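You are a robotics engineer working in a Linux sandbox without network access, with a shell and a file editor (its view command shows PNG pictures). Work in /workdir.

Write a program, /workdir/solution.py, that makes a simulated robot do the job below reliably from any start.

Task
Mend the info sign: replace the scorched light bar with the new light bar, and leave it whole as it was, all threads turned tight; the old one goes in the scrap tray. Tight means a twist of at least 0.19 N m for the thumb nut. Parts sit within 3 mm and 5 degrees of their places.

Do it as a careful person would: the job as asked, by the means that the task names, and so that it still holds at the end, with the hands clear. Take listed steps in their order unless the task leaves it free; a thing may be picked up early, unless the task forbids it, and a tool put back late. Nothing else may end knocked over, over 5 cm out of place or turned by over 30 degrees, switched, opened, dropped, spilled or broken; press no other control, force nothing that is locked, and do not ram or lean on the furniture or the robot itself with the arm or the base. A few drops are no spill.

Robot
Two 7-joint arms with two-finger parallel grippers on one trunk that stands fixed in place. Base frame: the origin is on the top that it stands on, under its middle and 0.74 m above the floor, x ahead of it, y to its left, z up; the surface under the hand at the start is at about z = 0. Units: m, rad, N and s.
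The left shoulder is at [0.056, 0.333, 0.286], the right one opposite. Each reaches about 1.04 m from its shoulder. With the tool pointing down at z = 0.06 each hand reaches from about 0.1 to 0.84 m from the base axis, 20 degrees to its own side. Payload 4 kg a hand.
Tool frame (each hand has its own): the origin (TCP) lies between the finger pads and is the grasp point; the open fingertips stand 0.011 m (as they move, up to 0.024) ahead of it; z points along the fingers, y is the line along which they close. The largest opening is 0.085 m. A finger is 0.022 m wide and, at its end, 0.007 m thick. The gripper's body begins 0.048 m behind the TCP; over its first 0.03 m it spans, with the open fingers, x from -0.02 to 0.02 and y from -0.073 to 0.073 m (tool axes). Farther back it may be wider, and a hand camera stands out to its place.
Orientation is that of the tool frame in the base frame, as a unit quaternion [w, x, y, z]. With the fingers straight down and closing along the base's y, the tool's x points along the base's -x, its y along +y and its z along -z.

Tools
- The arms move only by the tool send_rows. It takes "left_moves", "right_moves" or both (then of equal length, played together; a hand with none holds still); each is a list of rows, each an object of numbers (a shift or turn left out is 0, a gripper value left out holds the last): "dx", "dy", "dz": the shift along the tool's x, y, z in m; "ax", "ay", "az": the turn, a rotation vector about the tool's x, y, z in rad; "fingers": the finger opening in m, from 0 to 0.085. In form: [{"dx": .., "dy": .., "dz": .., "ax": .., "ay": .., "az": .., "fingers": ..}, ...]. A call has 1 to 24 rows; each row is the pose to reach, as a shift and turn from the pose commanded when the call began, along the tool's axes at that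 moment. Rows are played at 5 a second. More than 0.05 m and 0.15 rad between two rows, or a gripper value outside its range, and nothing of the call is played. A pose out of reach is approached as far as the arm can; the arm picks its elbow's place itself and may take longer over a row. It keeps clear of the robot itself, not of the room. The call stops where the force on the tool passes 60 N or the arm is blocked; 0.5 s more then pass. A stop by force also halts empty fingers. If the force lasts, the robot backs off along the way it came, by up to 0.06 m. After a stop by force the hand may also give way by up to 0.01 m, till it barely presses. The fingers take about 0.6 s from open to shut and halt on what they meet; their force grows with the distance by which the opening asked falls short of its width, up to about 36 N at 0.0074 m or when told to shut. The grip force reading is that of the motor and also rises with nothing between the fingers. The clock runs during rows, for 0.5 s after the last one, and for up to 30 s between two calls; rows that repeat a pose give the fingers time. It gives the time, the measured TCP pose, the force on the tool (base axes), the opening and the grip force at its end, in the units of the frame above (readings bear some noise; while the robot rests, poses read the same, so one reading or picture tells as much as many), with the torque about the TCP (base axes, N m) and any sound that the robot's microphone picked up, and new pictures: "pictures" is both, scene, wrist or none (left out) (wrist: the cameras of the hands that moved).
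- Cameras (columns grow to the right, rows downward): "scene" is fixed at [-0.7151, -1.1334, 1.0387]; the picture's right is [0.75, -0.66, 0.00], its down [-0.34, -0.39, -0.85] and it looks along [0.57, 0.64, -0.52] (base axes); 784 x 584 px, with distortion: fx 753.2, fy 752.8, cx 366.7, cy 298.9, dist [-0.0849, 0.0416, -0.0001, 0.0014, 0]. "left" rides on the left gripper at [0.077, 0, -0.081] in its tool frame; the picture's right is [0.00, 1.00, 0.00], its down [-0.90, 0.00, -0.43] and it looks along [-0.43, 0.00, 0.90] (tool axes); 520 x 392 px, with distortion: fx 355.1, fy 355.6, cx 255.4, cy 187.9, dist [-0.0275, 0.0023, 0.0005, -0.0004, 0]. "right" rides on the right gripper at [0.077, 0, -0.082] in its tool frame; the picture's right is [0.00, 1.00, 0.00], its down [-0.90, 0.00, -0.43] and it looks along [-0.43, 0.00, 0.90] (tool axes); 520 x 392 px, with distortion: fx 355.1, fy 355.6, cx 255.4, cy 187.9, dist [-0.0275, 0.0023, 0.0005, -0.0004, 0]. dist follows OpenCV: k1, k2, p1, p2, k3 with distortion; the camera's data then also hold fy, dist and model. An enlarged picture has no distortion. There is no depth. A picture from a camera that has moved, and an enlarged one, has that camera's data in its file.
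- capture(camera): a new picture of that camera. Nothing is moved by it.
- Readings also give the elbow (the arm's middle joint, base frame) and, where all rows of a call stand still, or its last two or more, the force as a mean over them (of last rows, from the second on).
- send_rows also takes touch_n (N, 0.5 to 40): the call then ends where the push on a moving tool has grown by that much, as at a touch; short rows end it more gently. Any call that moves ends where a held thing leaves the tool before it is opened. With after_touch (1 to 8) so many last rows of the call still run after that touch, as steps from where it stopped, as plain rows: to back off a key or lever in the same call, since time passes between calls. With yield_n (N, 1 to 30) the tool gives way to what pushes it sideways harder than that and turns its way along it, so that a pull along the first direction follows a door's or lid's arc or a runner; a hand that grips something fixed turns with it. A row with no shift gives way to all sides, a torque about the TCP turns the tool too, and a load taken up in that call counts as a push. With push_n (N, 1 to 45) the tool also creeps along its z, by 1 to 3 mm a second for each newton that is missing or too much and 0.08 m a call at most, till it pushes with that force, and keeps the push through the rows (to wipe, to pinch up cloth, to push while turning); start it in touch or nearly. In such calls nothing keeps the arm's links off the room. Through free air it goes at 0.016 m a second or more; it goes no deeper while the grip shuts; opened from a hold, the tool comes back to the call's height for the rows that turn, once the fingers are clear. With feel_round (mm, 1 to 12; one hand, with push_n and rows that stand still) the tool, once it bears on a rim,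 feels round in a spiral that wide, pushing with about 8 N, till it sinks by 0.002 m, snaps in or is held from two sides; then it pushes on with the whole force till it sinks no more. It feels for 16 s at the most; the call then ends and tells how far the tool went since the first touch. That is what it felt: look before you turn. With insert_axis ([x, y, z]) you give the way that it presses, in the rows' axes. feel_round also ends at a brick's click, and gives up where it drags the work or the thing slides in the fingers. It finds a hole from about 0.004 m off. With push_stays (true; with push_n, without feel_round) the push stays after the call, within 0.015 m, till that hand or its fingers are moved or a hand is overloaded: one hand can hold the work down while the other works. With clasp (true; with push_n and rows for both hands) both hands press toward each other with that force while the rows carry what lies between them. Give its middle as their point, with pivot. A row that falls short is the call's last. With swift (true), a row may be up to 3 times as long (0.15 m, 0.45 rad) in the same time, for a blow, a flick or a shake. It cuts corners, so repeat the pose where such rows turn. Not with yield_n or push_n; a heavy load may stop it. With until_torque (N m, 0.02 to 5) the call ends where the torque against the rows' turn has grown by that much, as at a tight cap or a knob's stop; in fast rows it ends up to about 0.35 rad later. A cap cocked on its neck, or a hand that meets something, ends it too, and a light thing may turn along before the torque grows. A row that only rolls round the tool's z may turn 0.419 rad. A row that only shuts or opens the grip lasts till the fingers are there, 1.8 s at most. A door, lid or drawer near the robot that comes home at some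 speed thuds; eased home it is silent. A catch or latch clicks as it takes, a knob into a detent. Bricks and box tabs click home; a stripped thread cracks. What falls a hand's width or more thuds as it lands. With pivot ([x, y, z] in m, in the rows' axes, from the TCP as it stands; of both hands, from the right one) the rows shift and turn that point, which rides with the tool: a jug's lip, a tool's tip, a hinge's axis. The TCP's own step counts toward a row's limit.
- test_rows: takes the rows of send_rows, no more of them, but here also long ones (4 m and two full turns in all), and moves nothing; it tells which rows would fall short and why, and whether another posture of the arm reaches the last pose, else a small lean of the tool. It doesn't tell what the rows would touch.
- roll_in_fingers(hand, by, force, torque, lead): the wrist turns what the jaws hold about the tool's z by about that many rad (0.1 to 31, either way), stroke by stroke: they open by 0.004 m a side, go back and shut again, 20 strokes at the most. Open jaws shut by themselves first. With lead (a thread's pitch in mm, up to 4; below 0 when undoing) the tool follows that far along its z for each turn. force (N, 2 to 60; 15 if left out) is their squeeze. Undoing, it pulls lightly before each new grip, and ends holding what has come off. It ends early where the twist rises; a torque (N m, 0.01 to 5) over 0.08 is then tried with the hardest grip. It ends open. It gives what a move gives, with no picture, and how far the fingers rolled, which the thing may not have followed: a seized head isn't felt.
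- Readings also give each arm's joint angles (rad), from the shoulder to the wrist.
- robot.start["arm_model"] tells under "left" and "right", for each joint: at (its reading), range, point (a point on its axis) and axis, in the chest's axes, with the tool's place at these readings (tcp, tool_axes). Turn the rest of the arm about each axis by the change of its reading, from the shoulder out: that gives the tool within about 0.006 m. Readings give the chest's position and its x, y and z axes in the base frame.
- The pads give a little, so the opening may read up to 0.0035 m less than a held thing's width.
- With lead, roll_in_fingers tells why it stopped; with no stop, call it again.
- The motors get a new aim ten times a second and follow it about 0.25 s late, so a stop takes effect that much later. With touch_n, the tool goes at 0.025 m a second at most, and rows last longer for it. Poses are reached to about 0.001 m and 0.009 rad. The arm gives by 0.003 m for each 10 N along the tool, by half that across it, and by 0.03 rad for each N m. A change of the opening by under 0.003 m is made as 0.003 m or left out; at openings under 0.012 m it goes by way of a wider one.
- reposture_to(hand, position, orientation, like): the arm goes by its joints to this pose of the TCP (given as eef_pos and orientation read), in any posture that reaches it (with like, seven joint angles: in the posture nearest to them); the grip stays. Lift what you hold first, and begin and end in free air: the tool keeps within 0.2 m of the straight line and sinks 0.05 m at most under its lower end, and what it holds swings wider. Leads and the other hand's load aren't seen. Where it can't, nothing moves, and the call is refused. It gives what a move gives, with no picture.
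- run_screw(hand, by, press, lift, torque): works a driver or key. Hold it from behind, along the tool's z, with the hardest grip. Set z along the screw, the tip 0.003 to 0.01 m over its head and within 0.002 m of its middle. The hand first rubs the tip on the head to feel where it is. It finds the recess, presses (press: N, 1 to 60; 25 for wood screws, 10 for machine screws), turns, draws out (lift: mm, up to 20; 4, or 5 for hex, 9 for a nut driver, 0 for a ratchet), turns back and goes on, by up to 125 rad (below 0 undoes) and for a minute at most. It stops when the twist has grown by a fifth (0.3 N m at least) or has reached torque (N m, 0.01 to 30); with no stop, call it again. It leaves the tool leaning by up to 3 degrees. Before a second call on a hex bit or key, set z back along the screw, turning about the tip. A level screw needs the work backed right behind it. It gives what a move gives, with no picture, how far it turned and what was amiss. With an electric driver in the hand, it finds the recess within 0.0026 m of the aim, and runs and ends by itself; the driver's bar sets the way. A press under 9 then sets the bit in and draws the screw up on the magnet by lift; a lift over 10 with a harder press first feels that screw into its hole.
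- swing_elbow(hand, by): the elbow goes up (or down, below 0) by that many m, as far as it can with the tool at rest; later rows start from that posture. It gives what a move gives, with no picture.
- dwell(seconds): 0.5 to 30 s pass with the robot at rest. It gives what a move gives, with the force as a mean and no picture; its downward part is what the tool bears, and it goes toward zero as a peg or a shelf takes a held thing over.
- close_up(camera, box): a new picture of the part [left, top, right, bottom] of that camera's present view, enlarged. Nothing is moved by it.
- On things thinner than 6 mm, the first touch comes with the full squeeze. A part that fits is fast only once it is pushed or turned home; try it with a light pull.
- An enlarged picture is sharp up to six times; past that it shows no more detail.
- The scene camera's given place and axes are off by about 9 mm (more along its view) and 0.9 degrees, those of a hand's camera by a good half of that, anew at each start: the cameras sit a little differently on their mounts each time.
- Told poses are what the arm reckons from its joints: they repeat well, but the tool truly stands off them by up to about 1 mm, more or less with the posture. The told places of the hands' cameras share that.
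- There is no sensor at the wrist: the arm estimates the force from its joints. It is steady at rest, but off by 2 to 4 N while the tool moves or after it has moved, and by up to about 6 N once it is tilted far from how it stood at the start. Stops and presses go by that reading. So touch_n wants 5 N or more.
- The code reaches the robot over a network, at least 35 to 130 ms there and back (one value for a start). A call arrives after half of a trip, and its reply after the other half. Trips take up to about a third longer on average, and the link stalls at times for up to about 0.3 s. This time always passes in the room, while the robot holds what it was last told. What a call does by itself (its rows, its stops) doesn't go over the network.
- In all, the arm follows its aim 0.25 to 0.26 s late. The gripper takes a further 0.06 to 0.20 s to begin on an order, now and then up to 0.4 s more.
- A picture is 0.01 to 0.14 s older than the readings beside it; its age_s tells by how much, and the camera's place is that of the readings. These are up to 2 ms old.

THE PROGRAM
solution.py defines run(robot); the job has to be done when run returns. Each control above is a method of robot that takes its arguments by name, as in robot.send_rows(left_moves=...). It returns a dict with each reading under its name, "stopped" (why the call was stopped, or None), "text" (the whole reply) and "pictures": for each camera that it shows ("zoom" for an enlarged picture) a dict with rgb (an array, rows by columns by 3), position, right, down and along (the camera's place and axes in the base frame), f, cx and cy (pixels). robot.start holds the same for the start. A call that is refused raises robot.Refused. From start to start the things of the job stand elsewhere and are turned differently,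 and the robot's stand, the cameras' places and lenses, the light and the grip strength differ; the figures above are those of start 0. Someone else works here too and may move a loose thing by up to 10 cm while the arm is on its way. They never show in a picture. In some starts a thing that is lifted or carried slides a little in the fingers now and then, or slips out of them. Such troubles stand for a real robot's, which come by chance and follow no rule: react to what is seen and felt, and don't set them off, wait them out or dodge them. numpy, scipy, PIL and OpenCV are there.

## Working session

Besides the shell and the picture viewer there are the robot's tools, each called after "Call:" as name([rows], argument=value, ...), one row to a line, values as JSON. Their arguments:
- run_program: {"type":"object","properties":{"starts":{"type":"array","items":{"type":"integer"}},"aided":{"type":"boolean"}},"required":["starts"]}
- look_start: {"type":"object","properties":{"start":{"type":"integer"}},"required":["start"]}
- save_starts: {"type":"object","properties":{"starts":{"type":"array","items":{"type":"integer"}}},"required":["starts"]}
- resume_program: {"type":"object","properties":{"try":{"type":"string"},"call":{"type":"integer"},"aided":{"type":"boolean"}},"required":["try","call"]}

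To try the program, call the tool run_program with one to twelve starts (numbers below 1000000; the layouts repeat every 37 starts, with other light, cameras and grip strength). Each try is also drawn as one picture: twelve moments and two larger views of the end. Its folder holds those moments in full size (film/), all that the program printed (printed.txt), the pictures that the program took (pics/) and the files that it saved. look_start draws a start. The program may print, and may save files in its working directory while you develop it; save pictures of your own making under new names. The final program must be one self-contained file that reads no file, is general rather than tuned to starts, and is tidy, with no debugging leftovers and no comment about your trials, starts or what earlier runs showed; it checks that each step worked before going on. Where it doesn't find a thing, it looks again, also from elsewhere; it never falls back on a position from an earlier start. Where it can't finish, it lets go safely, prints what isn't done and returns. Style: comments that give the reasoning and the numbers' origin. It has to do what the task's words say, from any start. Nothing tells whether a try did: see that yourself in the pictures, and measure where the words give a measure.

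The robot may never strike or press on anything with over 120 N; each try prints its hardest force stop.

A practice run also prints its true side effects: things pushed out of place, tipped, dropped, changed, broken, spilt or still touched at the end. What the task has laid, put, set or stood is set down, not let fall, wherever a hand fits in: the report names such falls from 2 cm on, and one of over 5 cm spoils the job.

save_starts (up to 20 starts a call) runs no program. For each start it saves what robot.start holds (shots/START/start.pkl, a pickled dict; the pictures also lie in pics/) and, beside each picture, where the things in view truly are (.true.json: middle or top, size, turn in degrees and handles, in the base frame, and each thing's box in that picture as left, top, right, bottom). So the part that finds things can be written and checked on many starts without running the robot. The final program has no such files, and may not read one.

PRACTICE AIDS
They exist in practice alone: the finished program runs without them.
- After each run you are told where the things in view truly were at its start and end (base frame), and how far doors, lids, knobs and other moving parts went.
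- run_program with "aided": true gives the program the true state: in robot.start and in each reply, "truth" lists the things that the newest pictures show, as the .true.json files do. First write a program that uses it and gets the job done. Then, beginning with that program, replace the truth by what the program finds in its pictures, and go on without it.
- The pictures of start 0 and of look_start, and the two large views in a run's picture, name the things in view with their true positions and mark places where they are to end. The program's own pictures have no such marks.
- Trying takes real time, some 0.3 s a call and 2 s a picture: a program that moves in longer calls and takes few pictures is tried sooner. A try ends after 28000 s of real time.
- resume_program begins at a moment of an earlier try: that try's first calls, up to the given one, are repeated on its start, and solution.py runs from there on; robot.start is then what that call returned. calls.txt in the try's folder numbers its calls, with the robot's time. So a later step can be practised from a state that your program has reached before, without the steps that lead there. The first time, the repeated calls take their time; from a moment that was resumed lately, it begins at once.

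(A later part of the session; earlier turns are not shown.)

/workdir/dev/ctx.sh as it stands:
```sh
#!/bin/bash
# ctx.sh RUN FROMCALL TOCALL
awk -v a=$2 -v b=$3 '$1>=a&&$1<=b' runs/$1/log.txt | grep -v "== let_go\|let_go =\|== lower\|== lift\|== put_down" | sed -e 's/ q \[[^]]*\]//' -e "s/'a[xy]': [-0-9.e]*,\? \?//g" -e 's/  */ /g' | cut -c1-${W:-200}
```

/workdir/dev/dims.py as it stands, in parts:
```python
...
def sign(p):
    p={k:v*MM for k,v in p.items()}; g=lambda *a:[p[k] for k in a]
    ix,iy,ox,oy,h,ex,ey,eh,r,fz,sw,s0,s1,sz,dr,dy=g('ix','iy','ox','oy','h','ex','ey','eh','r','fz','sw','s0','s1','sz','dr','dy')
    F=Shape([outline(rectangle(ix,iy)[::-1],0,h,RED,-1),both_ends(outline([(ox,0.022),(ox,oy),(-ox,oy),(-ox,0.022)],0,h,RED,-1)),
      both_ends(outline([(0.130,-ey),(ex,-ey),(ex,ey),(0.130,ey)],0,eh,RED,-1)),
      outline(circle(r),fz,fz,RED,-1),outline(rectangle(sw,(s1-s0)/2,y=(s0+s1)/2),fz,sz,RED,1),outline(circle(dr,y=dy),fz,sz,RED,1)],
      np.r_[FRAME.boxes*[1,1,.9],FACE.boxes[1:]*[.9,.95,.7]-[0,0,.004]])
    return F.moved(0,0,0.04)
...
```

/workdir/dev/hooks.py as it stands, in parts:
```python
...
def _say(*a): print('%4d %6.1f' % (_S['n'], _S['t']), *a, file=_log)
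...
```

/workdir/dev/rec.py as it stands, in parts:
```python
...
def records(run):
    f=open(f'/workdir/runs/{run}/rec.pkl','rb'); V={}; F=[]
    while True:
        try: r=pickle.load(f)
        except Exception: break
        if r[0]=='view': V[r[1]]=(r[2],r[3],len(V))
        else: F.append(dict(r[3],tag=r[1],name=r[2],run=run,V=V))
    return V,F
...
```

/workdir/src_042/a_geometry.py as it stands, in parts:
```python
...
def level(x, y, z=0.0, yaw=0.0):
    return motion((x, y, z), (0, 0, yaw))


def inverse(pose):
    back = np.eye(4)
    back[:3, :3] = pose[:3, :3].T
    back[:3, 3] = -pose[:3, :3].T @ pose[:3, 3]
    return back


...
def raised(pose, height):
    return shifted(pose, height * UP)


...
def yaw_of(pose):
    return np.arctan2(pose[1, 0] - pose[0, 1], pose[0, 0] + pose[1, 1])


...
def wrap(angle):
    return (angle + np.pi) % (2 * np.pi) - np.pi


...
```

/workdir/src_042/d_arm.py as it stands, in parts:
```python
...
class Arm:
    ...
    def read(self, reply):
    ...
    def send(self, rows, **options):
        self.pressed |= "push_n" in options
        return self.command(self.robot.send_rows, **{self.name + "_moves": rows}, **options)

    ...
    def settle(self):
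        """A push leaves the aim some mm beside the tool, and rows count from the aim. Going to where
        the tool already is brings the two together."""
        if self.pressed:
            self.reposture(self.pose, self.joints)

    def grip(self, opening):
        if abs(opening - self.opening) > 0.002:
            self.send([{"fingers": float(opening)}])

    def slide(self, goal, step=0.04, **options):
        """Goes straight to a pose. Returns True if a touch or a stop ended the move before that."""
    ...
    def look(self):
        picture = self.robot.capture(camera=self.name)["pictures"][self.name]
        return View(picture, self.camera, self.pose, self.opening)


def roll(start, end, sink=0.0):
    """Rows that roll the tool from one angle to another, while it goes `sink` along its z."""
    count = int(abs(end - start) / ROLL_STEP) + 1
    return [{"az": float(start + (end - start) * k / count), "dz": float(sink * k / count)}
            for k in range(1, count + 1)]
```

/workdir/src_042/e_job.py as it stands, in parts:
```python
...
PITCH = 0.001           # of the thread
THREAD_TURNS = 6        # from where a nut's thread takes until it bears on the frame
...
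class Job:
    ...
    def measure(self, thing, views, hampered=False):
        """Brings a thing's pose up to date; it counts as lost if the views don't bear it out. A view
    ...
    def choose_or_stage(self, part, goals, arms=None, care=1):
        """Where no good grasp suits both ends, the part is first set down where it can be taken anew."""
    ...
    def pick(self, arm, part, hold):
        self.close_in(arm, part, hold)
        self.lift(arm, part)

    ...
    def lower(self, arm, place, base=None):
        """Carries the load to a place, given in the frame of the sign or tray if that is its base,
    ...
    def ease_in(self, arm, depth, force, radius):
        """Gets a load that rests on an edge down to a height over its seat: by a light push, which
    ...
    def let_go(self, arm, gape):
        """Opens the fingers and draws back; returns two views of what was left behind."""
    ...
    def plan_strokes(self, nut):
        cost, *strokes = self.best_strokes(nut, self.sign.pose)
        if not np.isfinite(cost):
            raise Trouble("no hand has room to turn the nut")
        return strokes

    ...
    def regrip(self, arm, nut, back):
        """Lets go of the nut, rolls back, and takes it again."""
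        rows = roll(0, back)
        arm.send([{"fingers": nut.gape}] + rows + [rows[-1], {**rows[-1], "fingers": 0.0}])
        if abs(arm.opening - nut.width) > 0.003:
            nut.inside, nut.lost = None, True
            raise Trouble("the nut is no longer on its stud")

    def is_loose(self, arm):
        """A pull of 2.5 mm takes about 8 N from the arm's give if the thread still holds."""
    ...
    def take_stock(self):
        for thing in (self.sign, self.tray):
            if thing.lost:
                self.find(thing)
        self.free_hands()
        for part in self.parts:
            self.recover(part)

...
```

```bash
cd /workdir; for r in runs/03[0-9]_* runs/04*; do [ -f $r/log.txt ] && echo "$(basename $r): $(awk '/== screw_on/{printf " | "} /== twist_borne/{a=substr($5,1,1)} /twist_borne =/{printf "%s%s ", a, $5}' $r/log.txt | cut -c1-200)"; done; grep -n "^ 462\|^ 473" runs/042_start25/calls.txt | cut -c1-400; ls runs/042_start25; sed -n 1,5p runs/042_start25/calls.txt | cut -c1-300
```

```text
030_start0: 
031_start0: 
032_start0: 
033_start0: 
034_start0: 
035_start0: 
036_start0: 
037_start0: 
038_start0: 
039_start0: 
040_start1:  |  | l0.59 l0.54 l0.22  | l0.47 l0.18 l0.39 
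040_start11:  |  |  | l0.66 l0.76 l0.65  | r0.71 r0.37 r0.68 
040_start13:  | r0.41 r0.57 r0.53  |  |  | l0.23 l0.05 l0.44 l0.22 l0.25 l0.09 l0.33 l0.36 l0.35 
040_start17:  | l0.55 l0.21 l0.08  | r-0.1 r-0.02 r0.01 r0.61 r0.6 r0.37 
040_start2:  | l0.21 l0.34 l0.32  | r0.0 r0.42 r0.08 r0.31 r0.25 r0.38 
040_start21:  | r0.03 r-0.01 r0.31 r0.3 r0.04 r-0.02 r0.12 r0.19 r0.14 r0.18 r0.04 r0.28 r-0.01 r0.05 r0.14 r0.11 r0.06 r0.21 r0.19 r0.07 r0.15 r0.02 r-0.01 r0.01 r0.11 r0.2 r0.29 r0.35 r-0.03 r-0.13 r-0.15 r0.21 
040_start25: 
040_start4: 
040_start5:  | r0.73 r0.42 r0.53  | l0.22 l0.03 l0.1 l-0.05 l-0.07 l0.05 l0.3 l0.23 l0.04 l0.19 l0.14 l0.19 l-0.01 l0.22 l0.21 l0.05 l0.26 l0.29 l0.22 l0.26 l0.33 
040_start6:  | l0.44 l0.33 l0.5  | r0.29 r-0.11 r0.27 r0.19 r0.29 r0.32 
040_start8:  | l0.3 l0.51 l0.39  | l0.56 l0.44 l0.53  | l0.19 l0.25 l0.17 l0.45 l0.5 l0.31  | l0.44 l0.27 l0.5  | l0.32 l0.4 l0.17 
040_start9: 
041_start5: 
042_start25:  | r0.14 r-0.18 r0.02 r-0.12 r0.14 r0.5 r0.26 r0.14 r0.22 r0.0 r0.16 r-0.04 r0.15 r0.2 r0.15 r0.02 r0.08 r0.16 r0.28 r0.05 r-0.01 r-0.04 r-0.05 r-0.05 r0.17 r-0.06 r-0.02 r0.13 r-0.04 r0.29 r0.24 r0.1
042_start5:  | l0.55 l0.86 l0.49  |  |  | r0.45 r0.72 r0.61 
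042_start9:  | l0.68 l0.78 l0.94  | r0.7 r0.37 r0.58 
bench.png
calls.txt
film
film.png
log.txt
ov
pics
printed.txt
rec.pkl
solution.py
state_1.pkl
state_10.pkl
state_11.pkl
state_12.pkl
state_13.pkl
state_14.pkl
state_15.pkl
state_16.pkl
state_2.pkl
state_3.pkl
state_4.pkl
state_5.pkl
state_6.pkl
state_7.pkl
state_8.pkl
state_9.pkl
1 1.2 s send_rows
2 2.0 s swing_elbow
3 5.3 s reposture_to
4 6.1 s send_rows
5 7.4 s swing_elbow
```

```bash
cd /workdir; awk '$1>=461&&$1<=476' runs/042_start25/log.txt | grep -v "==" | cut -c1-420; cd dev; python - <<'E'
from rec import *
V,F=records('042_start25')
n=max(V); 
for t in V[n][1]['truth']: print(t)
E
```

```text
 461  945.9     R send 13x{'az': -4.0038, 'fingers': 0.0}  -> (389.2 -226.1 78.4 | 0.04 -0.11 -45.03) F [-0.7 -0.9  2.1] Tz 0.01 w 0.0243 q [-0.43  0.79 -1.11  2.13  0.98  0.87  1.06]  
 462  948.1     R send 10x{'az': 4.0} {'until_torque': 0.4} -> (389.2 -226.1 79.2 | -0.11 0.01 -168.86) F [-0.7  1.2  1.2] Tz -0.54 w 0.0243 q [ 0.34  0.47  0.05  2.16 -0.05  0.52 -0.06] STOP stopped in row 7 (right hand): the torque grew by the amount asked; the commanded pose is now the measured one 
 463  950.9     R send 8x{'az': -1.9551}  -> (389.5 -225.8 78.9 | 0.10 0.05 -55.69) F [0.5 0.9 0.2] Tz -0.06 w 0.0373 q [-0.24  0.6  -0.75  2.14  0.68  0.65  1.18]  
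 464  952.2     R send 1x{'fingers': 0.0}  -> (389.1 -225.9 79.0 | 0.15 -0.05 -55.54) F [0.7 0.6 0.4] Tz -0.01 w 0.0243 q [-0.24  0.6  -0.74  2.14  0.68  0.65  1.18]  
 465  953.3     R send 3x{'az': 0.3}  -> (389.2 -225.9 79.3 | 0.00 -0.00 -72.75) F [-0.5  1.   1.7] Tz 0.13 w 0.0248 q [-0.18  0.57 -0.66  2.14  0.61  0.62  0.96]  
 465  953.3    twist_borne = 0.14
 466  954.9     R send 4x{'az': -0.2777}  -> (389.0 -225.8 78.3 | 0.00 -0.00 -56.97) F [-0.8  0.3 -0.4] Tz 0.01 w 0.0373 q [-0.23  0.6  -0.73  2.14  0.67  0.65  1.17]  
 467  956.0     R send 1x{'fingers': 0.0}  -> (389.3 -225.8 78.6 | -0.10 -0.05 -56.97) F [-0.7 -0.3  0. ] Tz 0.17 w 0.0248 q [-0.23  0.6  -0.73  2.14  0.67  0.65  1.17]  
 468  957.2     R send 3x{'az': 0.3}  -> (389.3 -225.6 79.5 | -0.07 0.09 -74.31) F [-1.7  2.2  3.9] Tz -0.01 w 0.0248 q [-0.18  0.57 -0.66  2.14  0.59  0.62  0.94]  
 468  957.2    twist_borne = -0.18
 469  958.9     R send 4x{'az': -0.3049}  -> (389.0 -226.1 78.7 | -0.05 0.10 -56.72) F [-0.1  2.4  0.1] Tz -0.12 w 0.0373 q [-0.23  0.6  -0.73  2.14  0.67  0.65  1.18]  
 470  960.1     R send 1x{'fingers': 0.0}  -> (389.2 -225.9 78.9 | -0.05 0.10 -56.72) F [ 0.2  2.7 -0.1] Tz -0.13 w 0.0248 q [-0.23  0.6  -0.73  2.13  0.67  0.65  1.18]  
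 471  961.2     R send 3x{'az': 0.3}  -> (389.0 -225.4 79.5 | -0.14 0.18 -73.74) F [-1.7  3.1  0.5] Tz -0.11 w 0.0248 q [-0.18  0.57 -0.66  2.13  0.59  0.62  0.96]  
 471  961.2    twist_borne = 0.02
 472  963.6     R send 5x{'az': -0.4949, 'fingers': 0.0}  -> (389.4 -226.3 79.0 | -0.26 0.02 -45.54) F [1.8 0.5 1.2] Tz -0.1 w 0.0243 q [-0.26  0.62 -0.78  2.13  0.71  0.68  1.33]  
 473  964.5     R send 10x{'az': 4.0, 'dz': 0.0006} {'until_torque': 0.4} -> (389.4 -226.4 79.4 | -0.05 0.10 -52.98) F [0.3 1.4 1.8] Tz -0.29 w 0.0243 q [-0.21  0.58 -0.7   2.14  0.64  0.64  1.27] STOP stopped in row 2 (right hand): the torque grew by the amount asked; the commanded pose is now the measured one 
 474  965.9     R send 3x{'az': 0.0675}  -> (389.2 -226.0 78.6 | -0.21 0.15 -56.36) F [0.  1.2 0. ] Tz 0.12 w 0.0373 q [-0.2   0.58 -0.69  2.13  0.62  0.64  1.23]  
 475  967.0     R send 1x{'fingers': 0.0}  -> (389.2 -226.0 78.8 | -0.11 0.20 -56.36) F [-0.2  1.1  2. ] Tz 0.16 w 0.0243 q [-0.2   0.58 -0.69  2.13  0.62  0.64  1.23]  
 476  968.2     R send 3x{'az': 0.3}  -> (389.2 -225.8 79.4 | -0.14 0.18 -73.17) F [-1.   0.7  1.5] Tz 0.04 w 0.0248 q [-0.14  0.56 -0.61  2.14  0.55  0.61  1.01]  
 476  968.2    twist_borne = -0.12
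{'name': 'sign housing', 'centre': [0.311, -0.104, 0.027], 'size': [0.32, 0.17, 0.054], 'yaw': -58.0, 'tilt': 0, 'foot_top_z': [0.0, 0.054]}
{'name': 'new light bar', 'centre': [0.311, -0.104, 0.013], 'size': [0.18, 0.018, 0.015], 'yaw': 122.0, 'tilt': 0, 'foot_top_z': [0.005, 0.02]}
{'name': 'sign face', 'centre': [0.31, -0.104, 0.047], 'size': [0.243, 0.163, 0.022], 'yaw': -57.0, 'tilt': 0, 'foot_top_z': [0.036, 0.058]}
{'name': 'sign frame', 'centre': [0.311, -0.104, 0.047], 'size': [0.32, 0.17, 0.013], 'yaw': -58.0, 'tilt': 0, 'foot_top_z': [0.04, 0.053]}
{'name': 'thumb nut', 'centre': [0.233, 0.018, 0.053], 'size': [0.025, 0.025, 0.016], 'yaw': -52.0, 'tilt': 0, 'foot_top_z': [0.045, 0.061]}
{'name': 'thumb nut', 'centre': [0.389, -0.226, 0.053], 'size': [0.025, 0.025, 0.016], 'yaw': 22.0, 'tilt': 0, 'foot_top_z': [0.045, 0.061]}
{'name': 'scrap', 'top': [0.464, -0.502, 0.004], 'size': [0.234, 0.104], 'yaw': 82.0}
```

```bash
cd /workdir; W=200 dev/ctx.sh 042_start25 664 700 | grep -v " swin " | cut -c1-190; cat dev/build.py; ls dev
```

```text
 664 1219.1 measure sign (310.3 -105.0 -0.1 | -0.13 -0.05 -57.95) d [ 0.47 -1.37 -0.14 -0.13 -0.05 -0.68] s0.95 n286 fits 1 TRUE [ 311. -104.] z0 y-58.0 t0
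 664 1219.1 #### step 15 cpu 41
 664 1219.1 == screw_on thumb nut
 664 1219.1 == plan_strokes thumb nut
 664 1219.1 plan_strokes = left 0.0366 4.0366
 664 1219.1 == start_thread left thumb nut 
 664 1219.1 == choose thumb nut 
 664 1219.1 choose = 0.1756 left (0.0 0.0 33.5 | 0.00 -0.00 -90.00) (233.4 18.0 44.7 | 0.05 -0.13 -147.95)
 664 1219.1 == close_in left thumb nut 
 665 1221.8 R repo -> (390.8 -474.3 310.2 | -0.48 0.31 -115.48) F [ 0.4 1.6 -0.1] Tz -0.12 w 0.0853 
 666 1224.2 R repo -> (199.1 -620.3 450.4 | 0.11 -0.02 -156.93) F [ 1.9 0.6 -0.2] Tz 0.07 w 0.0853 
 667 1227.0 L repo -> (481.6 439.9 302.1 | -0.68 0.09 -165.18) F [-1.4 0.2 0.3] Tz 0.08 w 0.0853 
 668 1230.0 L repo -> (459.3 49.4 132.7 | -0.26 0.02 135.33) F [0.1 0.8 0.7] Tz 0.15 w 0.0853 
 669 1230.0 measure thumb nut (459.8 49.6 0.0 | -0.00 0.00 -134.96) d [-0.12 0. 0. -0. 0. 0. ] s1.00 n55 fits 1 TRUE [461. 49.] z0 y-131.0 t0
 670 1231.0 L send 2x{'dx': 0.0002, 'dy': -0.0002, 'dz': 0.0642, 'az': 0.0051} -> (460.3 49.9 69.3 | 0.26 -0.02 134.82) F [-0.5 -0.5 1.3] Tz 0.05 w 0.0853 
 671 1231.0 measure thumb nut (457.3 49.7 -0.0 | -0.00 0.00 -134.96) d [ 1.77 -1.86 -0.01 -0. 0. 0. ] s1.00 n55 fits 1 TRUE [443. 49.] z0 y-134.0 t0
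 672 1232.2 L send 1x{'fingers': 0.037} -> (459.7 49.7 69.5 | 0.32 0.13 134.82) F [-0.2 -0.4 0.6] Tz -0.08 w 0.0375 
 673 1234.2 L send 1x{'dx': -0.0018, 'dy': 0.0015, 'dz': 0.036, 'az': -0.0038} {'touch_n': 8} -> (456.9 50.0 33.2 | -0.17 -0.19 134.87) F [-1. 0.2 0.3] Tz 0.27 w 0.0375 
 674 1235.4 L send 1x{'fingers': 0.0} -> (456.9 49.9 33.4 | -0.17 -0.19 134.87) F [-0.6 0.2 -0.1] Tz 0.18 w 0.0 
 674 1235.4 TROUBLE the fingers didn't close on the thumb nut
 675 1236.3 L send 1x{'fingers': 0.008} -> (457.2 49.6 33.4 | -0.17 -0.19 134.87) F [-0.6 0.9 0. ] Tz 0.07 w 0.0081 
 676 1237.3 L send 2x{'dx': -0.0003, 'dy': -0.0002, 'dz': -0.0756} -> (457.3 50.1 109.5 | -0.11 -0.04 134.87) F [ 0.3 1. -0.9] Tz -0.03 w 0.0081 
 677 1239.2 L send 1x{'fingers': 0.085} -> (457.5 49.8 109.0 | -0.17 -0.19 134.87) F [0. 0.3 0.5] Tz 0.17 w 0.0853 
 677 1239.2 == find thumb nut
 678 1244.2 L repo -> (346.6 -26.1 360.1 | 0.22 -0.07 34.44) F [ 0.3 -0.9 -0.3] Tz -0.01 w 0.0853 
 680 1247.4 L repo -> (446.8 -84.2 359.6 | 0.17 -0.16 85.70) F [-1.6 0.4 0.7] Tz 0.11 w 0.0853 
 682 1253.0 L repo -> (578.0 108.1 360.1 | 0.11 -0.03 -154.59) F [-1.4 -0.9 -0.2] Tz -0.06 w 0.0853 
 683 1253.0 == identify thumb nut 
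 683 1253.0 guesses (387.1 46.4 2.0 | 0.00 -0.00 0.00) s0.94 n165 (597.5 -154.3 8.1 | 0.00 0.00 0.00) s0.27 n165 (545.8 -178.0 -3.5 | -0.00 0.00 0.00) s0.25 n138 (257.2 -154.4 38.6 | 0.00 0.
 684 1258.4 L repo -> (480.3 488.6 424.0 | 0.22 0.12 -111.10) F [-0.2 -1.1 -1. ] Tz 0.0 w 0.0853 
 685 1261.1 L repo -> (199.0 619.9 450.2 | -0.03 0.25 -67.98) F [ 1.4 -0.1 0.1] Tz 0.14 w 0.0853 
 686 1264.5 R repo -> (465.8 -371.0 331.2 | -0.52 -1.06 -69.80) F [-0.2 0.5 0.9] Tz 0.09 w 0.0853 
 687 1267.7 R repo -> (332.8 29.6 199.6 | -0.08 0.24 17.14) F [0.9 0.2 0.7] Tz -0.07 w 0.0853 
 689 1271.1 R repo -> (464.9 -372.8 330.1 | -0.46 -0.11 -56.10) F [0.5 1.3 0.6] Tz -0.15 w 0.0853 
 690 1274.3 R repo -> (200.0 -619.7 449.6 | -0.26 -0.01 -129.59) F [ 0.8 0.5 -0.2] Tz -0.07 w 0.0853 
 691 1277.1 L repo -> (452.9 436.5 330.6 | -0.60 0.73 -106.67) F [-1.3 2. -0.3] Tz 0.05 w 0.0853 
 692 1279.8 L repo -> (433.4 78.5 199.8 | -0.04 0.25 -145.34) F [0. 0.7 0.7] Tz 0.02 w 0.0853 
 694 1282.0 L repo -> (430.5 76.5 102.0 | -0.01 -19.47 -146.22) F [0.1 1.3 0.8] Tz 0.19 w 0.0853 
 696 1287.2 L repo -> (365.9 -2.8 101.1 | -0.11 -19.69 68.22) F [-1.4 -0.3 0.2] Tz -0.13 w 0.0853 
 697 1287.2 top_brightness 1.02 [-0. -0. 1.]
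 697 1287.2 top_brightness 0.70 [ 0. 0. -1.]
 697 1287.2 recognise_nut (386.4 47.4 1.3 | 0.00 -0.00 0.00) tilt 0 z-axis [-0. -0. 1.] s0.99 n110 TRUE [387. 47.] z0 y-137.0 t0
 697 1287.2 == screw_on thumb nut
 697 1287.2 == plan_strokes thumb nut
 697 1287.2 plan_strokes = left 0.0366 4.0366
 697 1287.2 == start_thread left thumb nut 
 697 1287.2 == choose thumb nut 
 697 1287.2 choose = 0.1654 left (0.0 -0.0 33.5 | 0.00 -0.00 135.00) (233.4 18.0 44.7 | -0.12 0.06 -12.95)
 697 1287.2 == close_in left thumb nut 
 698 1289.9 L repo -> (386.4 47.3 135.2 | 0.02 0.26 134.97) F [-0.6 0.3 -0.2] Tz 0.12 w 0.0853 
 699 1289.9 measure thumb nut (386.3 47.8 0.0 | 0.00 -0.00 0.00) d [-0.17 0.47 0.01 0. -0. -0. ] s1.00 n55 fits 1 TRUE [387. 47.] z0 y-137.0 t0
 700 1291.0 L send 2x{'dx': -0.0008, 'dy': -0.0003, 'dz': 0.0667, 'az': -0.0005} -> (386.1 48.1 67.4 | -0.08 -0.41 135.08) F [-1.1 0. 0.5] Tz 0.23 w 0.0853 
"build.py final | dev [until] | resume RUN STEP [until]"
import sys,glob,pickle,base64,zlib,re
src=''.join(open(f).read() for f in sorted(glob.glob('/workdir/src/*.py')))
mode=sys.argv[1]; R={}
if mode=='dev' and len(sys.argv)>2: R['until']=int(sys.argv[2])
if mode=='resume':
    run,k=sys.argv[2],int(sys.argv[3]); call=int(re.search(r'^ *(\d+) .*#### step %d '%k,open(f'/workdir/runs/{run}/log.txt').read(),re.M)[1])
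    R=dict(k=k,call=call,state=pickle.load(open(f'/workdir/runs/{run}/state_{k}.pkl','rb'))); print('resume',run,'call',call)
    if len(sys.argv)>4: R['until']=int(sys.argv[4])
import os
if os.environ.get('EXP'): R['exp']=open(os.environ['EXP']).read()
if mode!='final':
    src+="\nimport pickle,base64,zlib\n_RESUME=pickle.loads(zlib.decompress(base64.b64decode(%r)))\n"%base64.b64encode(zlib.compress(pickle.dumps(R)))+open('/workdir/dev/hooks.py').read()
open('/workdir/solution.py','w').write(src); compile(src,'solution.py','exec'); print(len(src.split('\n')),'lines')
build.py
ctx.sh
dims.py
dims2.py
ed.py
fake.py
hooks.py
lg.sh
lib.py
lst.py
m.jpg
m005.jpg
m011.jpg
m012.jpg
m014.jpg
m2.jpg
mont.py
ov.py
plan.png
plan.py
pv.py
rec.py
sheet0.jpg
sheet1.jpg
sheet2.jpg
sheet3.jpg
st.py
survey.py
t1.py
t10.py
t11.py
t12.py
t13.py
t14.py
t15.py
t2.py
t20.py
t21.py
t22.py
t23.py
t24.py
t25.py
t26.py
t27.py
t28.py
t3.py
t30.py
t31.py
t32.py
t33.py
t34.py
t35.py
t4.py
t5.py
t6.py
t7.py
t8.py
t9.py
x1.py
x10.py
x11.py
x12.py
x13.py
x14.py
x15.py
x16.py
x17.py
x2.py
x3.py
x4.py
x5.py
x6.py
x7.py
x8.py
x9.py
xlib.py
```

```bash
cd /workdir; cat > dev/x18.py <<'E'
def yawnut(arm):
    arm.look(); _say('NUTS', [(t['centre'], t['yaw']) for t in _S['truth'] if t['name']=='thumb nut'], [(t['centre'], t['yaw']) for t in _S['truth'] if t['name']=='sign housing'])
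for nut in job.nuts:
    for attempt in range(4):
        try:
            job.take_stock()
            arm, low, high = job.plan_strokes(nut); sweep = high - low
            seats = job.sign.pose @ nut.seat @ np.array([level(0, 0, 0, yaw) for yaw in np.arange(8) * np.pi / 4])
            _, hold, _ = job.choose_or_stage(nut, seats, [arm])
            job.pick(arm, nut, hold)
            yaw = high - yaw_of(hold @ inverse(nut.grasps[0])) - yaw_of(job.sign.pose)
            job.lower(arm, nut.seat @ level(0, 0, 0, yaw), job.sign)
            job.ease_in(arm, nut.entry - 0.0015, force=5, radius=3)
            break
        except Trouble as e: _say('T', e)
    done = 0
    for part in (0.5, 0.5, 1.0, 1.0, sweep - 3.0):
        arm.send(roll(0, part), push_n=6); done += part
        arm.settle()
        f0 = arm.force[2]; loose = job.is_loose(arm); _say('AFTER', done, 'loose', loose)
        if loose: arm.send([{'dz': 0.0025}])
        yawnut(arm)
    arm.load, nut.inside = None, raised(nut.seat, PITCH * THREAD_TURNS)
    turned = sweep
    def rolled(): return wrap(high - sweep / 2 - yaw_of(arm.pose @ inverse(nut.grasps[0]))) + sweep / 2
    arm.grip(nut.gape); arm.settle()
    arm.slide(job.sign.pose @ raised(nut.seat, PITCH * (THREAD_TURNS - sweep / (2 * np.pi))) @ level(0, 0, 0, low - yaw_of(job.sign.pose)) @ nut.grasps[0])
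    while turned < 2 * np.pi * (THREAD_TURNS + 3):
        job.regrip(arm, nut, -rolled())
        room = max(arm.pose[2, 3] - (job.sign.pose @ nut.seat @ nut.grasps[0])[2, 3], 0)
        stopped = arm.send(roll(0, sweep, min(PITCH * sweep / (2 * np.pi), room)), until_torque=0.4)
        turned += rolled()
        if stopped: break
    yawnut(arm)
    for rep in range(2):
        for fingers in (nut.gape, 0.0):
            arm.send([{"fingers": nut.gape}] + roll(0, -rolled()) + roll(-rolled(), 0.3 - rolled()))
            arm.grip(fingers)
            ts = []; ws = []
            for k in range(14):
                arm.send([{'az': 0.087}]); ts.append(arm.torque[2]); ws.append(arm.opening * 1000)
            _say('CURVE', fingers, np.array(ts), np.array(ws)); yawnut(arm)
    arm.send([{"fingers": nut.gape}] + roll(0, -rolled()) + roll(-rolled(), 1.5 - rolled()))
    r = arm.robot.roll_in_fingers(hand=arm.name, by=1.0, force=60, torque=0.3); arm.read(r); _say('RIF', r['text'][:900].replace('\n', ' | '))
    yawnut(arm)
    nut.inside = nut.seat
    job.measure(job.sign, job.let_go(arm, nut.gape))
E
EXP=dev/x18.py python dev/build.py resume 042_start25 14 13
```

```text
resume 042_start25 call 418
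1893 lines
```

Call:
resume_program(try="042_start25", call=418, aided=true)

```text
start 25: the program ran to its end; ended at 1299 s after 315 calls; force stops 0; side effects: none; picture: runs/043_start25/film.png
truly, at the start (base frame, m): sign housing middle [0.313, -0.103, 0.027], turned -57.0 degrees; new light bar middle [0.161, -0.402, 0.008], turned 71.0 degrees; sign face middle [0.313, -0.103, 0.047], turned -57.0 degrees; sign frame middle [0.313, -0.103, 0.047], turned -57.0 degrees; thumb nut middle [0.234, 0.019, 0.053], turned -57.0 degrees; thumb nut middle [0.392, -0.224, 0.053], turned -57.0 degrees; scrap top [0.464, -0.502, 0.004], turned 82.0 degrees; scrap tray middle [0.464, -0.502, 0.014], turned 82.0 degrees; repair leaflet middle [0.675, -0.327, 0.133], turned -84.0 degrees
truly, at the end (base frame, m): sign housing middle [0.311, -0.103, 0.027], turned -57.0 degrees; sign face middle [0.311, -0.103, 0.047], turned -57.0 degrees; sign frame middle [0.311, -0.103, 0.047], turned -58.0 degrees; thumb nut middle [0.233, 0.019, 0.053], turned -63.0 degrees; scorched light bar middle [0.464, -0.502, 0.012], turned -99.0 degrees; scrap top [0.464, -0.502, 0.004], turned 82.0 degrees
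The sign is mended.
```

```bash
cd /workdir; grep -E "AFTER|NUTS|CURVE|RIF|lower =|TROUBLE| T |CRASH" runs/043_start25/log.txt | cut -c1-700
```

```text
 440  864.6    lower = 0.0061
 444  868.5 AFTER 0.5 loose False
 445  868.5 NUTS [([0.461, 0.049, 0.008], -131.0), ([0.39, -0.225, 0.059], 18.0)] [([0.312, -0.103, 0.027], -57.0)]
 449  872.3 AFTER 1.0 loose False
 450  872.3 NUTS [([0.461, 0.049, 0.008], -131.0), ([0.39, -0.225, 0.059], -10.0)] [([0.312, -0.103, 0.027], -57.0)]
 454  877.0 AFTER 2.0 loose False
 455  877.0 NUTS [([0.461, 0.049, 0.008], -131.0), ([0.39, -0.226, 0.059], -67.0)] [([0.312, -0.103, 0.027], -57.0)]
 459  881.5 AFTER 3.0 loose False
 460  881.5 NUTS [([0.461, 0.049, 0.008], -131.0), ([0.389, -0.226, 0.059], -124.0)] [([0.311, -0.103, 0.027], -57.0)]
 464  886.1 AFTER 3.999999999999999 loose False
 465  886.1 NUTS [([0.461, 0.049, 0.008], -131.0), ([0.389, -0.226, 0.059], 179.0)] [([0.311, -0.104, 0.027], -58.0)]
 486  961.4 NUTS [([0.461, 0.049, 0.008], -131.0), ([0.39, -0.226, 0.053], 39.0)] [([0.312, -0.103, 0.027], -57.0)]
 501  974.4 CURVE 0.037000000000000005 [-0.02  0.   -0.01 -0.05 -0.08 -0.12 -0.11 -0.12 -0.07 -0.13  0.   -0.07 -0.16 -0.04] [36.7 36.7 36.7 36.7 36.7 36.7 36.7 36.7 36.7 36.7 36.7 36.7 36.7 36.7]
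 502  974.4 NUTS [([0.461, 0.049, 0.008], -131.0), ([0.39, -0.226, 0.053], 39.0)] [([0.312, -0.103, 0.027], -57.0)]
 518  988.1 CURVE 0.0 [ 0.37  0.37  0.49  0.64  0.3   0.24  0.27  0.05  0.22  0.62  0.38  0.26  0.21 -0.08] [24.  24.  24.3 24.3 24.8 24.8 24.8 24.3 24.  24.3 24.8 24.8 24.8 24.8]
 519  988.1 NUTS [([0.461, 0.049, 0.008], -131.0), ([0.39, -0.226, 0.053], 27.0)] [([0.312, -0.103, 0.027], -57.0)]
 534 1001.0 CURVE 0.037000000000000005 [-0.07 -0.15 -0.18 -0.05 -0.1  -0.08 -0.06 -0.06 -0.14 -0.03 -0.09 -0.18  0.03 -0.06] [37.3 37.3 37.3 37.3 37.3 37.3 37.3 37.3 37.3 37.3 37.3 37.3 37.3 37.3]
 535 1001.0 NUTS [([0.461, 0.049, 0.008], -131.0), ([0.39, -0.226, 0.053], 27.0)] [([0.312, -0.103, 0.027], -57.0)]
 551 1014.8 CURVE 0.0 [ 0.12  0.06  0.26  0.53  0.23  0.04  0.18  0.06  0.12  0.41  0.38  0.12  0.21 -0.08] [24.8 24.8 24.3 24.3 24.8 24.8 24.8 24.8 24.3 24.3 24.8 24.8 24.8 24.8]
 552 1014.8 NUTS [([0.461, 0.049, 0.008], -131.0), ([0.39, -0.226, 0.053], 26.0)] [([0.312, -0.103, 0.027], -57.0)]
 554 1031.1 RIF time_s: 1031.1 | left_eef_pos: [0.1999, 0.6201, 0.4501] | left_orientation: [0.001, 0.796, 0.606, 0.0] | left_contact_force: [-0.3, 0.0, 0.8] | left_mean force: [-0.26, -0.01, 0.75] | left_wrist_torque: [-0.23, -0.05, -0.12] | left_grip_width: 0.0853 | left_grip_force: 0.1 | left_joint angles: [-1.012, 0.028, 0.12, 1.372, -0.005, 1.744, -0.169] | left_elbow: [0.0621, 0.3431, 0.7059] | right_eef_pos: [0.3904, -0.2247, 0.0793] | right_orientation: [-0.002, 0.933, 0.359, 0.002] | right_contact_force: [0.3, 0.7, 0.2] | right_mean force: [0.23, 0.84, 0.14] | right_wrist_torque: [0.05, -0.04, -0.13] | right_grip_width: 0.0367 | right_grip_force: 0.1 | right_joint angles: [0.058, 0.
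 555 1031.1 NUTS [([0.461, 0.049, 0.008], -131.0), ([0.39, -0.226, 0.053], 26.0)] [([0.312, -0.103, 0.027], -57.0)]
 571 1050.7 TROUBLE the fingers didn't close on the thumb nut
 571 1050.7 T the fingers didn't close on the thumb nut
 613 1127.1    lower = 0.0063
 617 1130.9 AFTER 0.5 loose False
 618 1130.9 NUTS [([0.234, 0.019, 0.059], -70.0), ([0.39, -0.226, 0.053], 26.0)] [([0.312, -0.103, 0.027], -58.0)]
 622 1134.7 AFTER 1.0 loose False
 623 1134.7 NUTS [([0.234, 0.019, 0.059], -98.0), ([0.39, -0.226, 0.053], 26.0)] [([0.312, -0.103, 0.027], -58.0)]
 627 1139.3 AFTER 2.0 loose False
 628 1139.3 NUTS [([0.234, 0.019, 0.059], -155.0), ([0.39, -0.226, 0.053], 26.0)] [([0.312, -0.103, 0.027], -58.0)]
 632 1143.9 AFTER 3.0 loose False
 633 1143.9 NUTS [([0.234, 0.019, 0.059], 148.0), ([0.39, -0.226, 0.053], 26.0)] [([0.312, -0.103, 0.027], -58.0)]
 637 1148.4 AFTER 3.999999999999999 loose False
 638 1148.4 NUTS [([0.234, 0.019, 0.059], 91.0), ([0.39, -0.226, 0.053], 26.0)] [([0.312, -0.103, 0.027], -58.0)]
 659 1225.8 NUTS [([0.233, 0.019, 0.053], -61.0), ([0.39, -0.225, 0.053], 26.0)] [([0.311, -0.103, 0.027], -57.0)]
 674 1239.1 CURVE 0.037000000000000005 [-0.06  0.04  0.24 -0.12 -0.11 -0.05  0.15 -0.08  0.17  0.    0.    0.    0.06 -0.01] [37.3 37.3 37.3 37.3 37.3 37.3 37.3 37.3 37.3 37.3 37.3 37.3 37.3 37.3]
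 675 1239.1 NUTS [([0.233, 0.019, 0.053], -61.0), ([0.39, -0.225, 0.053], 26.0)] [([0.311, -0.103, 0.027], -57.0)]
 691 1253.0 CURVE 0.0 [0.29 0.24 0.15 0.26 0.55 0.47 0.37 0.27 0.   0.36 0.63 0.53 0.36 0.08] [24.8 24.8 24.3 24.  24.3 24.8 24.8 24.8 24.8 24.3 24.3 24.8 24.8 24.8]
 692 1253.0 NUTS [([0.233, 0.019, 0.053], -62.0), ([0.39, -0.225, 0.053], 26.0)] [([0.311, -0.103, 0.027], -57.0)]
 707 1265.7 CURVE 0.037000000000000005 [ 0.08  0.1  -0.02 -0.02 -0.08  0.09  0.02  0.12  0.03  0.01  0.17  0.19 -0.07 -0.02] [37.3 37.3 37.3 37.3 37.3 37.3 37.3 37.3 37.3 37.3 37.3 37.3 37.3 37.3]
 708 1265.7 NUTS [([0.233, 0.019, 0.053], -62.0), ([0.39, -0.225, 0.053], 26.0)] [([0.311, -0.103, 0.027], -57.0)]
 724 1279.7 CURVE 0.0 [0.37 0.21 0.14 0.29 0.65 0.57 0.42 0.52 0.23 0.11 0.33 0.36 0.3  0.24] [24.8 24.8 24.8 24.3 24.3 24.8 24.8 24.8 24.8 24.3 24.3 24.8 24.8 24.8]
 725 1279.7 NUTS [([0.233, 0.019, 0.053], -63.0), ([0.39, -0.225, 0.053], 26.0)] [([0.311, -0.103, 0.027], -57.0)]
 727 1296.3 RIF time_s: 1296.3 | left_eef_pos: [0.2341, 0.0181, 0.0794] | left_orientation: [0.0, 0.916, -0.402, -0.001] | left_contact_force: [-0.2, 0.6, -1.0] | left_mean force: [-0.2, 0.56, -0.93] | left_wrist_torque: [-0.09, 0.1, 0.15] | left_grip_width: 0.0367 | left_grip_force: 0.1 | left_joint angles: [1.154, 0.482, 0.127, 2.121, -0.115, 0.546, -0.113] | left_elbow: [0.144, 0.153, 0.658] | right_eef_pos: [0.2001, -0.6193, 0.4505] | right_orientation: [-0.002, 0.904, 0.427, -0.002] | right_contact_force: [-0.5, 1.1, -0.6] | right_mean force: [-0.39, 1.18, -0.54] | right_wrist_torque: [0.04, -0.2, -0.15] | right_grip_width: 0.0853 | right_grip_force: 0.1 | right_joint angles: [-0.923, 0
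 728 1296.3 NUTS [([0.233, 0.019, 0.053], -63.0), ([0.39, -0.225, 0.053], 26.0)] [([0.311, -0.103, 0.027], -57.0)]
```

```bash
cd /workdir; W=170 dev/ctx.sh 043_start25 438 472 | grep -v "NUTS\|=="
```

```text
 438 862.5 R send 1x{'dx': 0.0002, 'dy': 0.0002, 'dz': 0.0023, 'az': -0.003} -> (389.9 -225.1 91.8 | -0.86 0.26 -45.18) F [0.5 1.1 1.2] Tz -0.03 w 0.0248 
 439 863.3 R send 1x{'dx': 0.0001, 'dy': 0.0001, 'dz': 0.0018, 'az': 0.0078} -> (390.1 -225.1 89.6 | -0.34 0.23 -45.65) F [0.8 0.1 0.1] Tz 0.0 w 0.0248 
 440 864.6 R send 13x{'dx': -0.0001, 'dy': 0.0002, 'dz': 0.0256} {'touch_n': 6} -> (389.9 -224.8 85.1 | -0.34 0.23 -45.65) F [1.3 0.4 2.1] Tz -0.07 w 0.0248 STOP stopped 
 440 864.6 lower = 0.0061
 441 865.9 R send 2x{'az': 0.5} {'push_n': 6} -> (390.1 -224.8 85.0 | -0.46 0.23 -74.47) F [-0.8 2.1 3.9] Tz -0.06 w 0.0248 
 442 866.8 R repo -> (390.1 -224.8 85.0 | -0.46 0.23 -74.47) F [0.1 2. 1.1] Tz -0.08 w 0.0248 
 443 867.7 R send 2x{'dz': -0.0025} -> (389.9 -224.9 85.0 | -0.46 0.23 -74.47) F [ 0.9 2.4 -7.5] Tz -0.1 w 0.0248 
 444 868.5 R send 1x{'dz': 0.0025} -> (389.9 -224.9 85.0 | -0.46 0.23 -74.47) F [-1. 1.7 0.4] Tz -0.1 w 0.0248 
 444 868.5 is_loose = 0.0
 444 868.5 AFTER 0.5 loose False
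 446 869.8 R send 2x{'az': 0.5} {'push_n': 6} -> (390.0 -225.0 84.9 | -0.50 0.11 -102.91) F [-2.1 0.8 5.9] Tz 0.06 w 0.0248 
 447 870.6 R repo -> (390.0 -225.0 84.9 | -0.50 0.11 -102.98) F [-0.8 1.3 1. ] Tz 0.03 w 0.0248 
 448 871.6 R send 2x{'dz': -0.0025} -> (389.9 -225.0 85.0 | -0.50 0.11 -102.98) F [ 0.9 1.8 -7.9] Tz 0.02 w 0.0248 
 449 872.3 R send 1x{'dz': 0.0025} -> (389.9 -225.1 85.0 | -0.50 0.11 -102.98) F [-1. 1.2 0. ] Tz 0.02 w 0.0248 
 449 872.3 is_loose = 0.0
 449 872.3 AFTER 1.0 loose False
 451 874.4 R send 3x{'az': 1.0} {'push_n': 6} -> (390.1 -225.5 84.7 | -0.49 -0.15 -160.08) F [-1.3 0.4 7.3] Tz -0.03 w 0.0248 
 452 875.3 R repo -> (390.1 -225.4 84.7 | -0.38 -0.17 -160.08) F [-0.2 1.3 2.2] Tz -0.06 w 0.0248 
 453 876.2 R send 2x{'dz': -0.0025} -> (389.9 -225.6 84.7 | -0.38 -0.17 -160.08) F [ 0.8 1.5 -7.3] Tz -0.08 w 0.0248 
 454 877.0 R send 1x{'dz': 0.0025} -> (389.9 -225.6 84.7 | -0.38 -0.17 -160.08) F [-1.1 1.2 1. ] Tz -0.07 w 0.0248 
 454 877.0 is_loose = 0.0
 454 877.0 AFTER 2.0 loose False
 456 879.0 R send 3x{'az': 1.0} {'push_n': 6} -> (389.8 -226.0 84.5 | -0.32 -0.47 142.55) F [-1.2 -0.1 5.8] Tz 0.16 w 0.0248 
 457 879.8 R repo -> (389.8 -226.0 84.6 | -0.32 -0.47 142.66) F [0.1 0.6 0.7] Tz 0.11 w 0.0248 
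 458 880.8 R send 2x{'dz': -0.0025} -> (389.5 -226.2 84.6 | -0.32 -0.47 142.66) F [ 1. 0.4 -8.7] Tz 0.08 w 0.0248 
 459 881.5 R send 1x{'dz': 0.0025} -> (389.5 -226.2 84.6 | -0.32 -0.47 142.66) F [-0.4 0.1 -0.4] Tz 0.09 w 0.0248 
 459 881.5 is_loose = 0.0
 459 881.5 AFTER 3.0 loose False
 461 883.6 R send 3x{'az': 1.0} {'push_n': 6} -> (389.1 -226.3 84.5 | 0.18 -0.48 85.38) F [-3.4 -0.4 6.8] Tz -0.11 w 0.0248 
 462 884.4 R repo -> (389.1 -226.3 84.5 | 0.18 -0.48 85.38) F [-0.7 1.5 1.5] Tz -0.15 w 0.0248 
 463 885.4 R send 2x{'dz': -0.0025} -> (388.8 -226.4 84.5 | 0.02 -0.49 85.38) F [ 0.4 1.2 -8.3] Tz -0.16 w 0.0248 
 464 886.1 R send 1x{'dz': 0.0025} -> (388.9 -226.5 84.5 | 0.18 -0.48 85.38) F [-1. 1.1 -0.1] Tz -0.15 w 0.0248 
 464 886.1 is_loose = 0.0
 464 886.1 AFTER 3.999999999999999 loose False
 466 887.1 R send 1x{'fingers': 0.037} -> (389.0 -226.4 84.5 | 0.02 -0.49 85.38) F [-0.6 1.3 1. ] Tz -0.16 w 0.0373 
 467 887.9 R send 1x{'dx': -0.0008, 'dy': -0.0006, 'dz': 0.0007, 'az': -0.0009} -> (389.4 -225.3 83.5 | 0.32 0.17 85.38) F [-0.9 1.4 0.8] Tz -0.07 w 0.0373 
 468 892.6 R send 13x{'az': -4.0009, 'fingers': 0.0} -> (389.3 -226.1 83.6 | -0.19 0.17 -45.03) F [-1.4 -0.3 1.8] Tz -0.13 w 0.024 
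 469 896.5 R send 10x{'az': 4.0, 'dz': 0.0006} {'until_torque': 0.4} -> (389.6 -225.4 83.1 | 0.09 -0.24 85.38) F [-2.6 -0.3 0.6] Tz -0.09 w 0.024 
 470 901.2 R send 13x{'az': -4.0009, 'fingers': 0.0} -> (389.7 -225.9 83.4 | -0.04 0.11 -45.28) F [-2.1 0.1 2.1] Tz -0.05 w 0.0248 
 471 904.5 R send 10x{'az': 4.0, 'dz': 0.0006} {'until_torque': 0.4} -> (389.8 -224.9 83.0 | 0.07 0.25 85.38) F [-3.2 -0.9 2. ] Tz -0.05 w 0.0248 
 472 909.1 R send 13x{'az': -4.0009, 'fingers': 0.0} -> (389.5 -225.2 82.4 | -0.00 0.00 -45.18) F [ 0.3 -0.3 0.7] Tz 0.04 w 0.0248 
```

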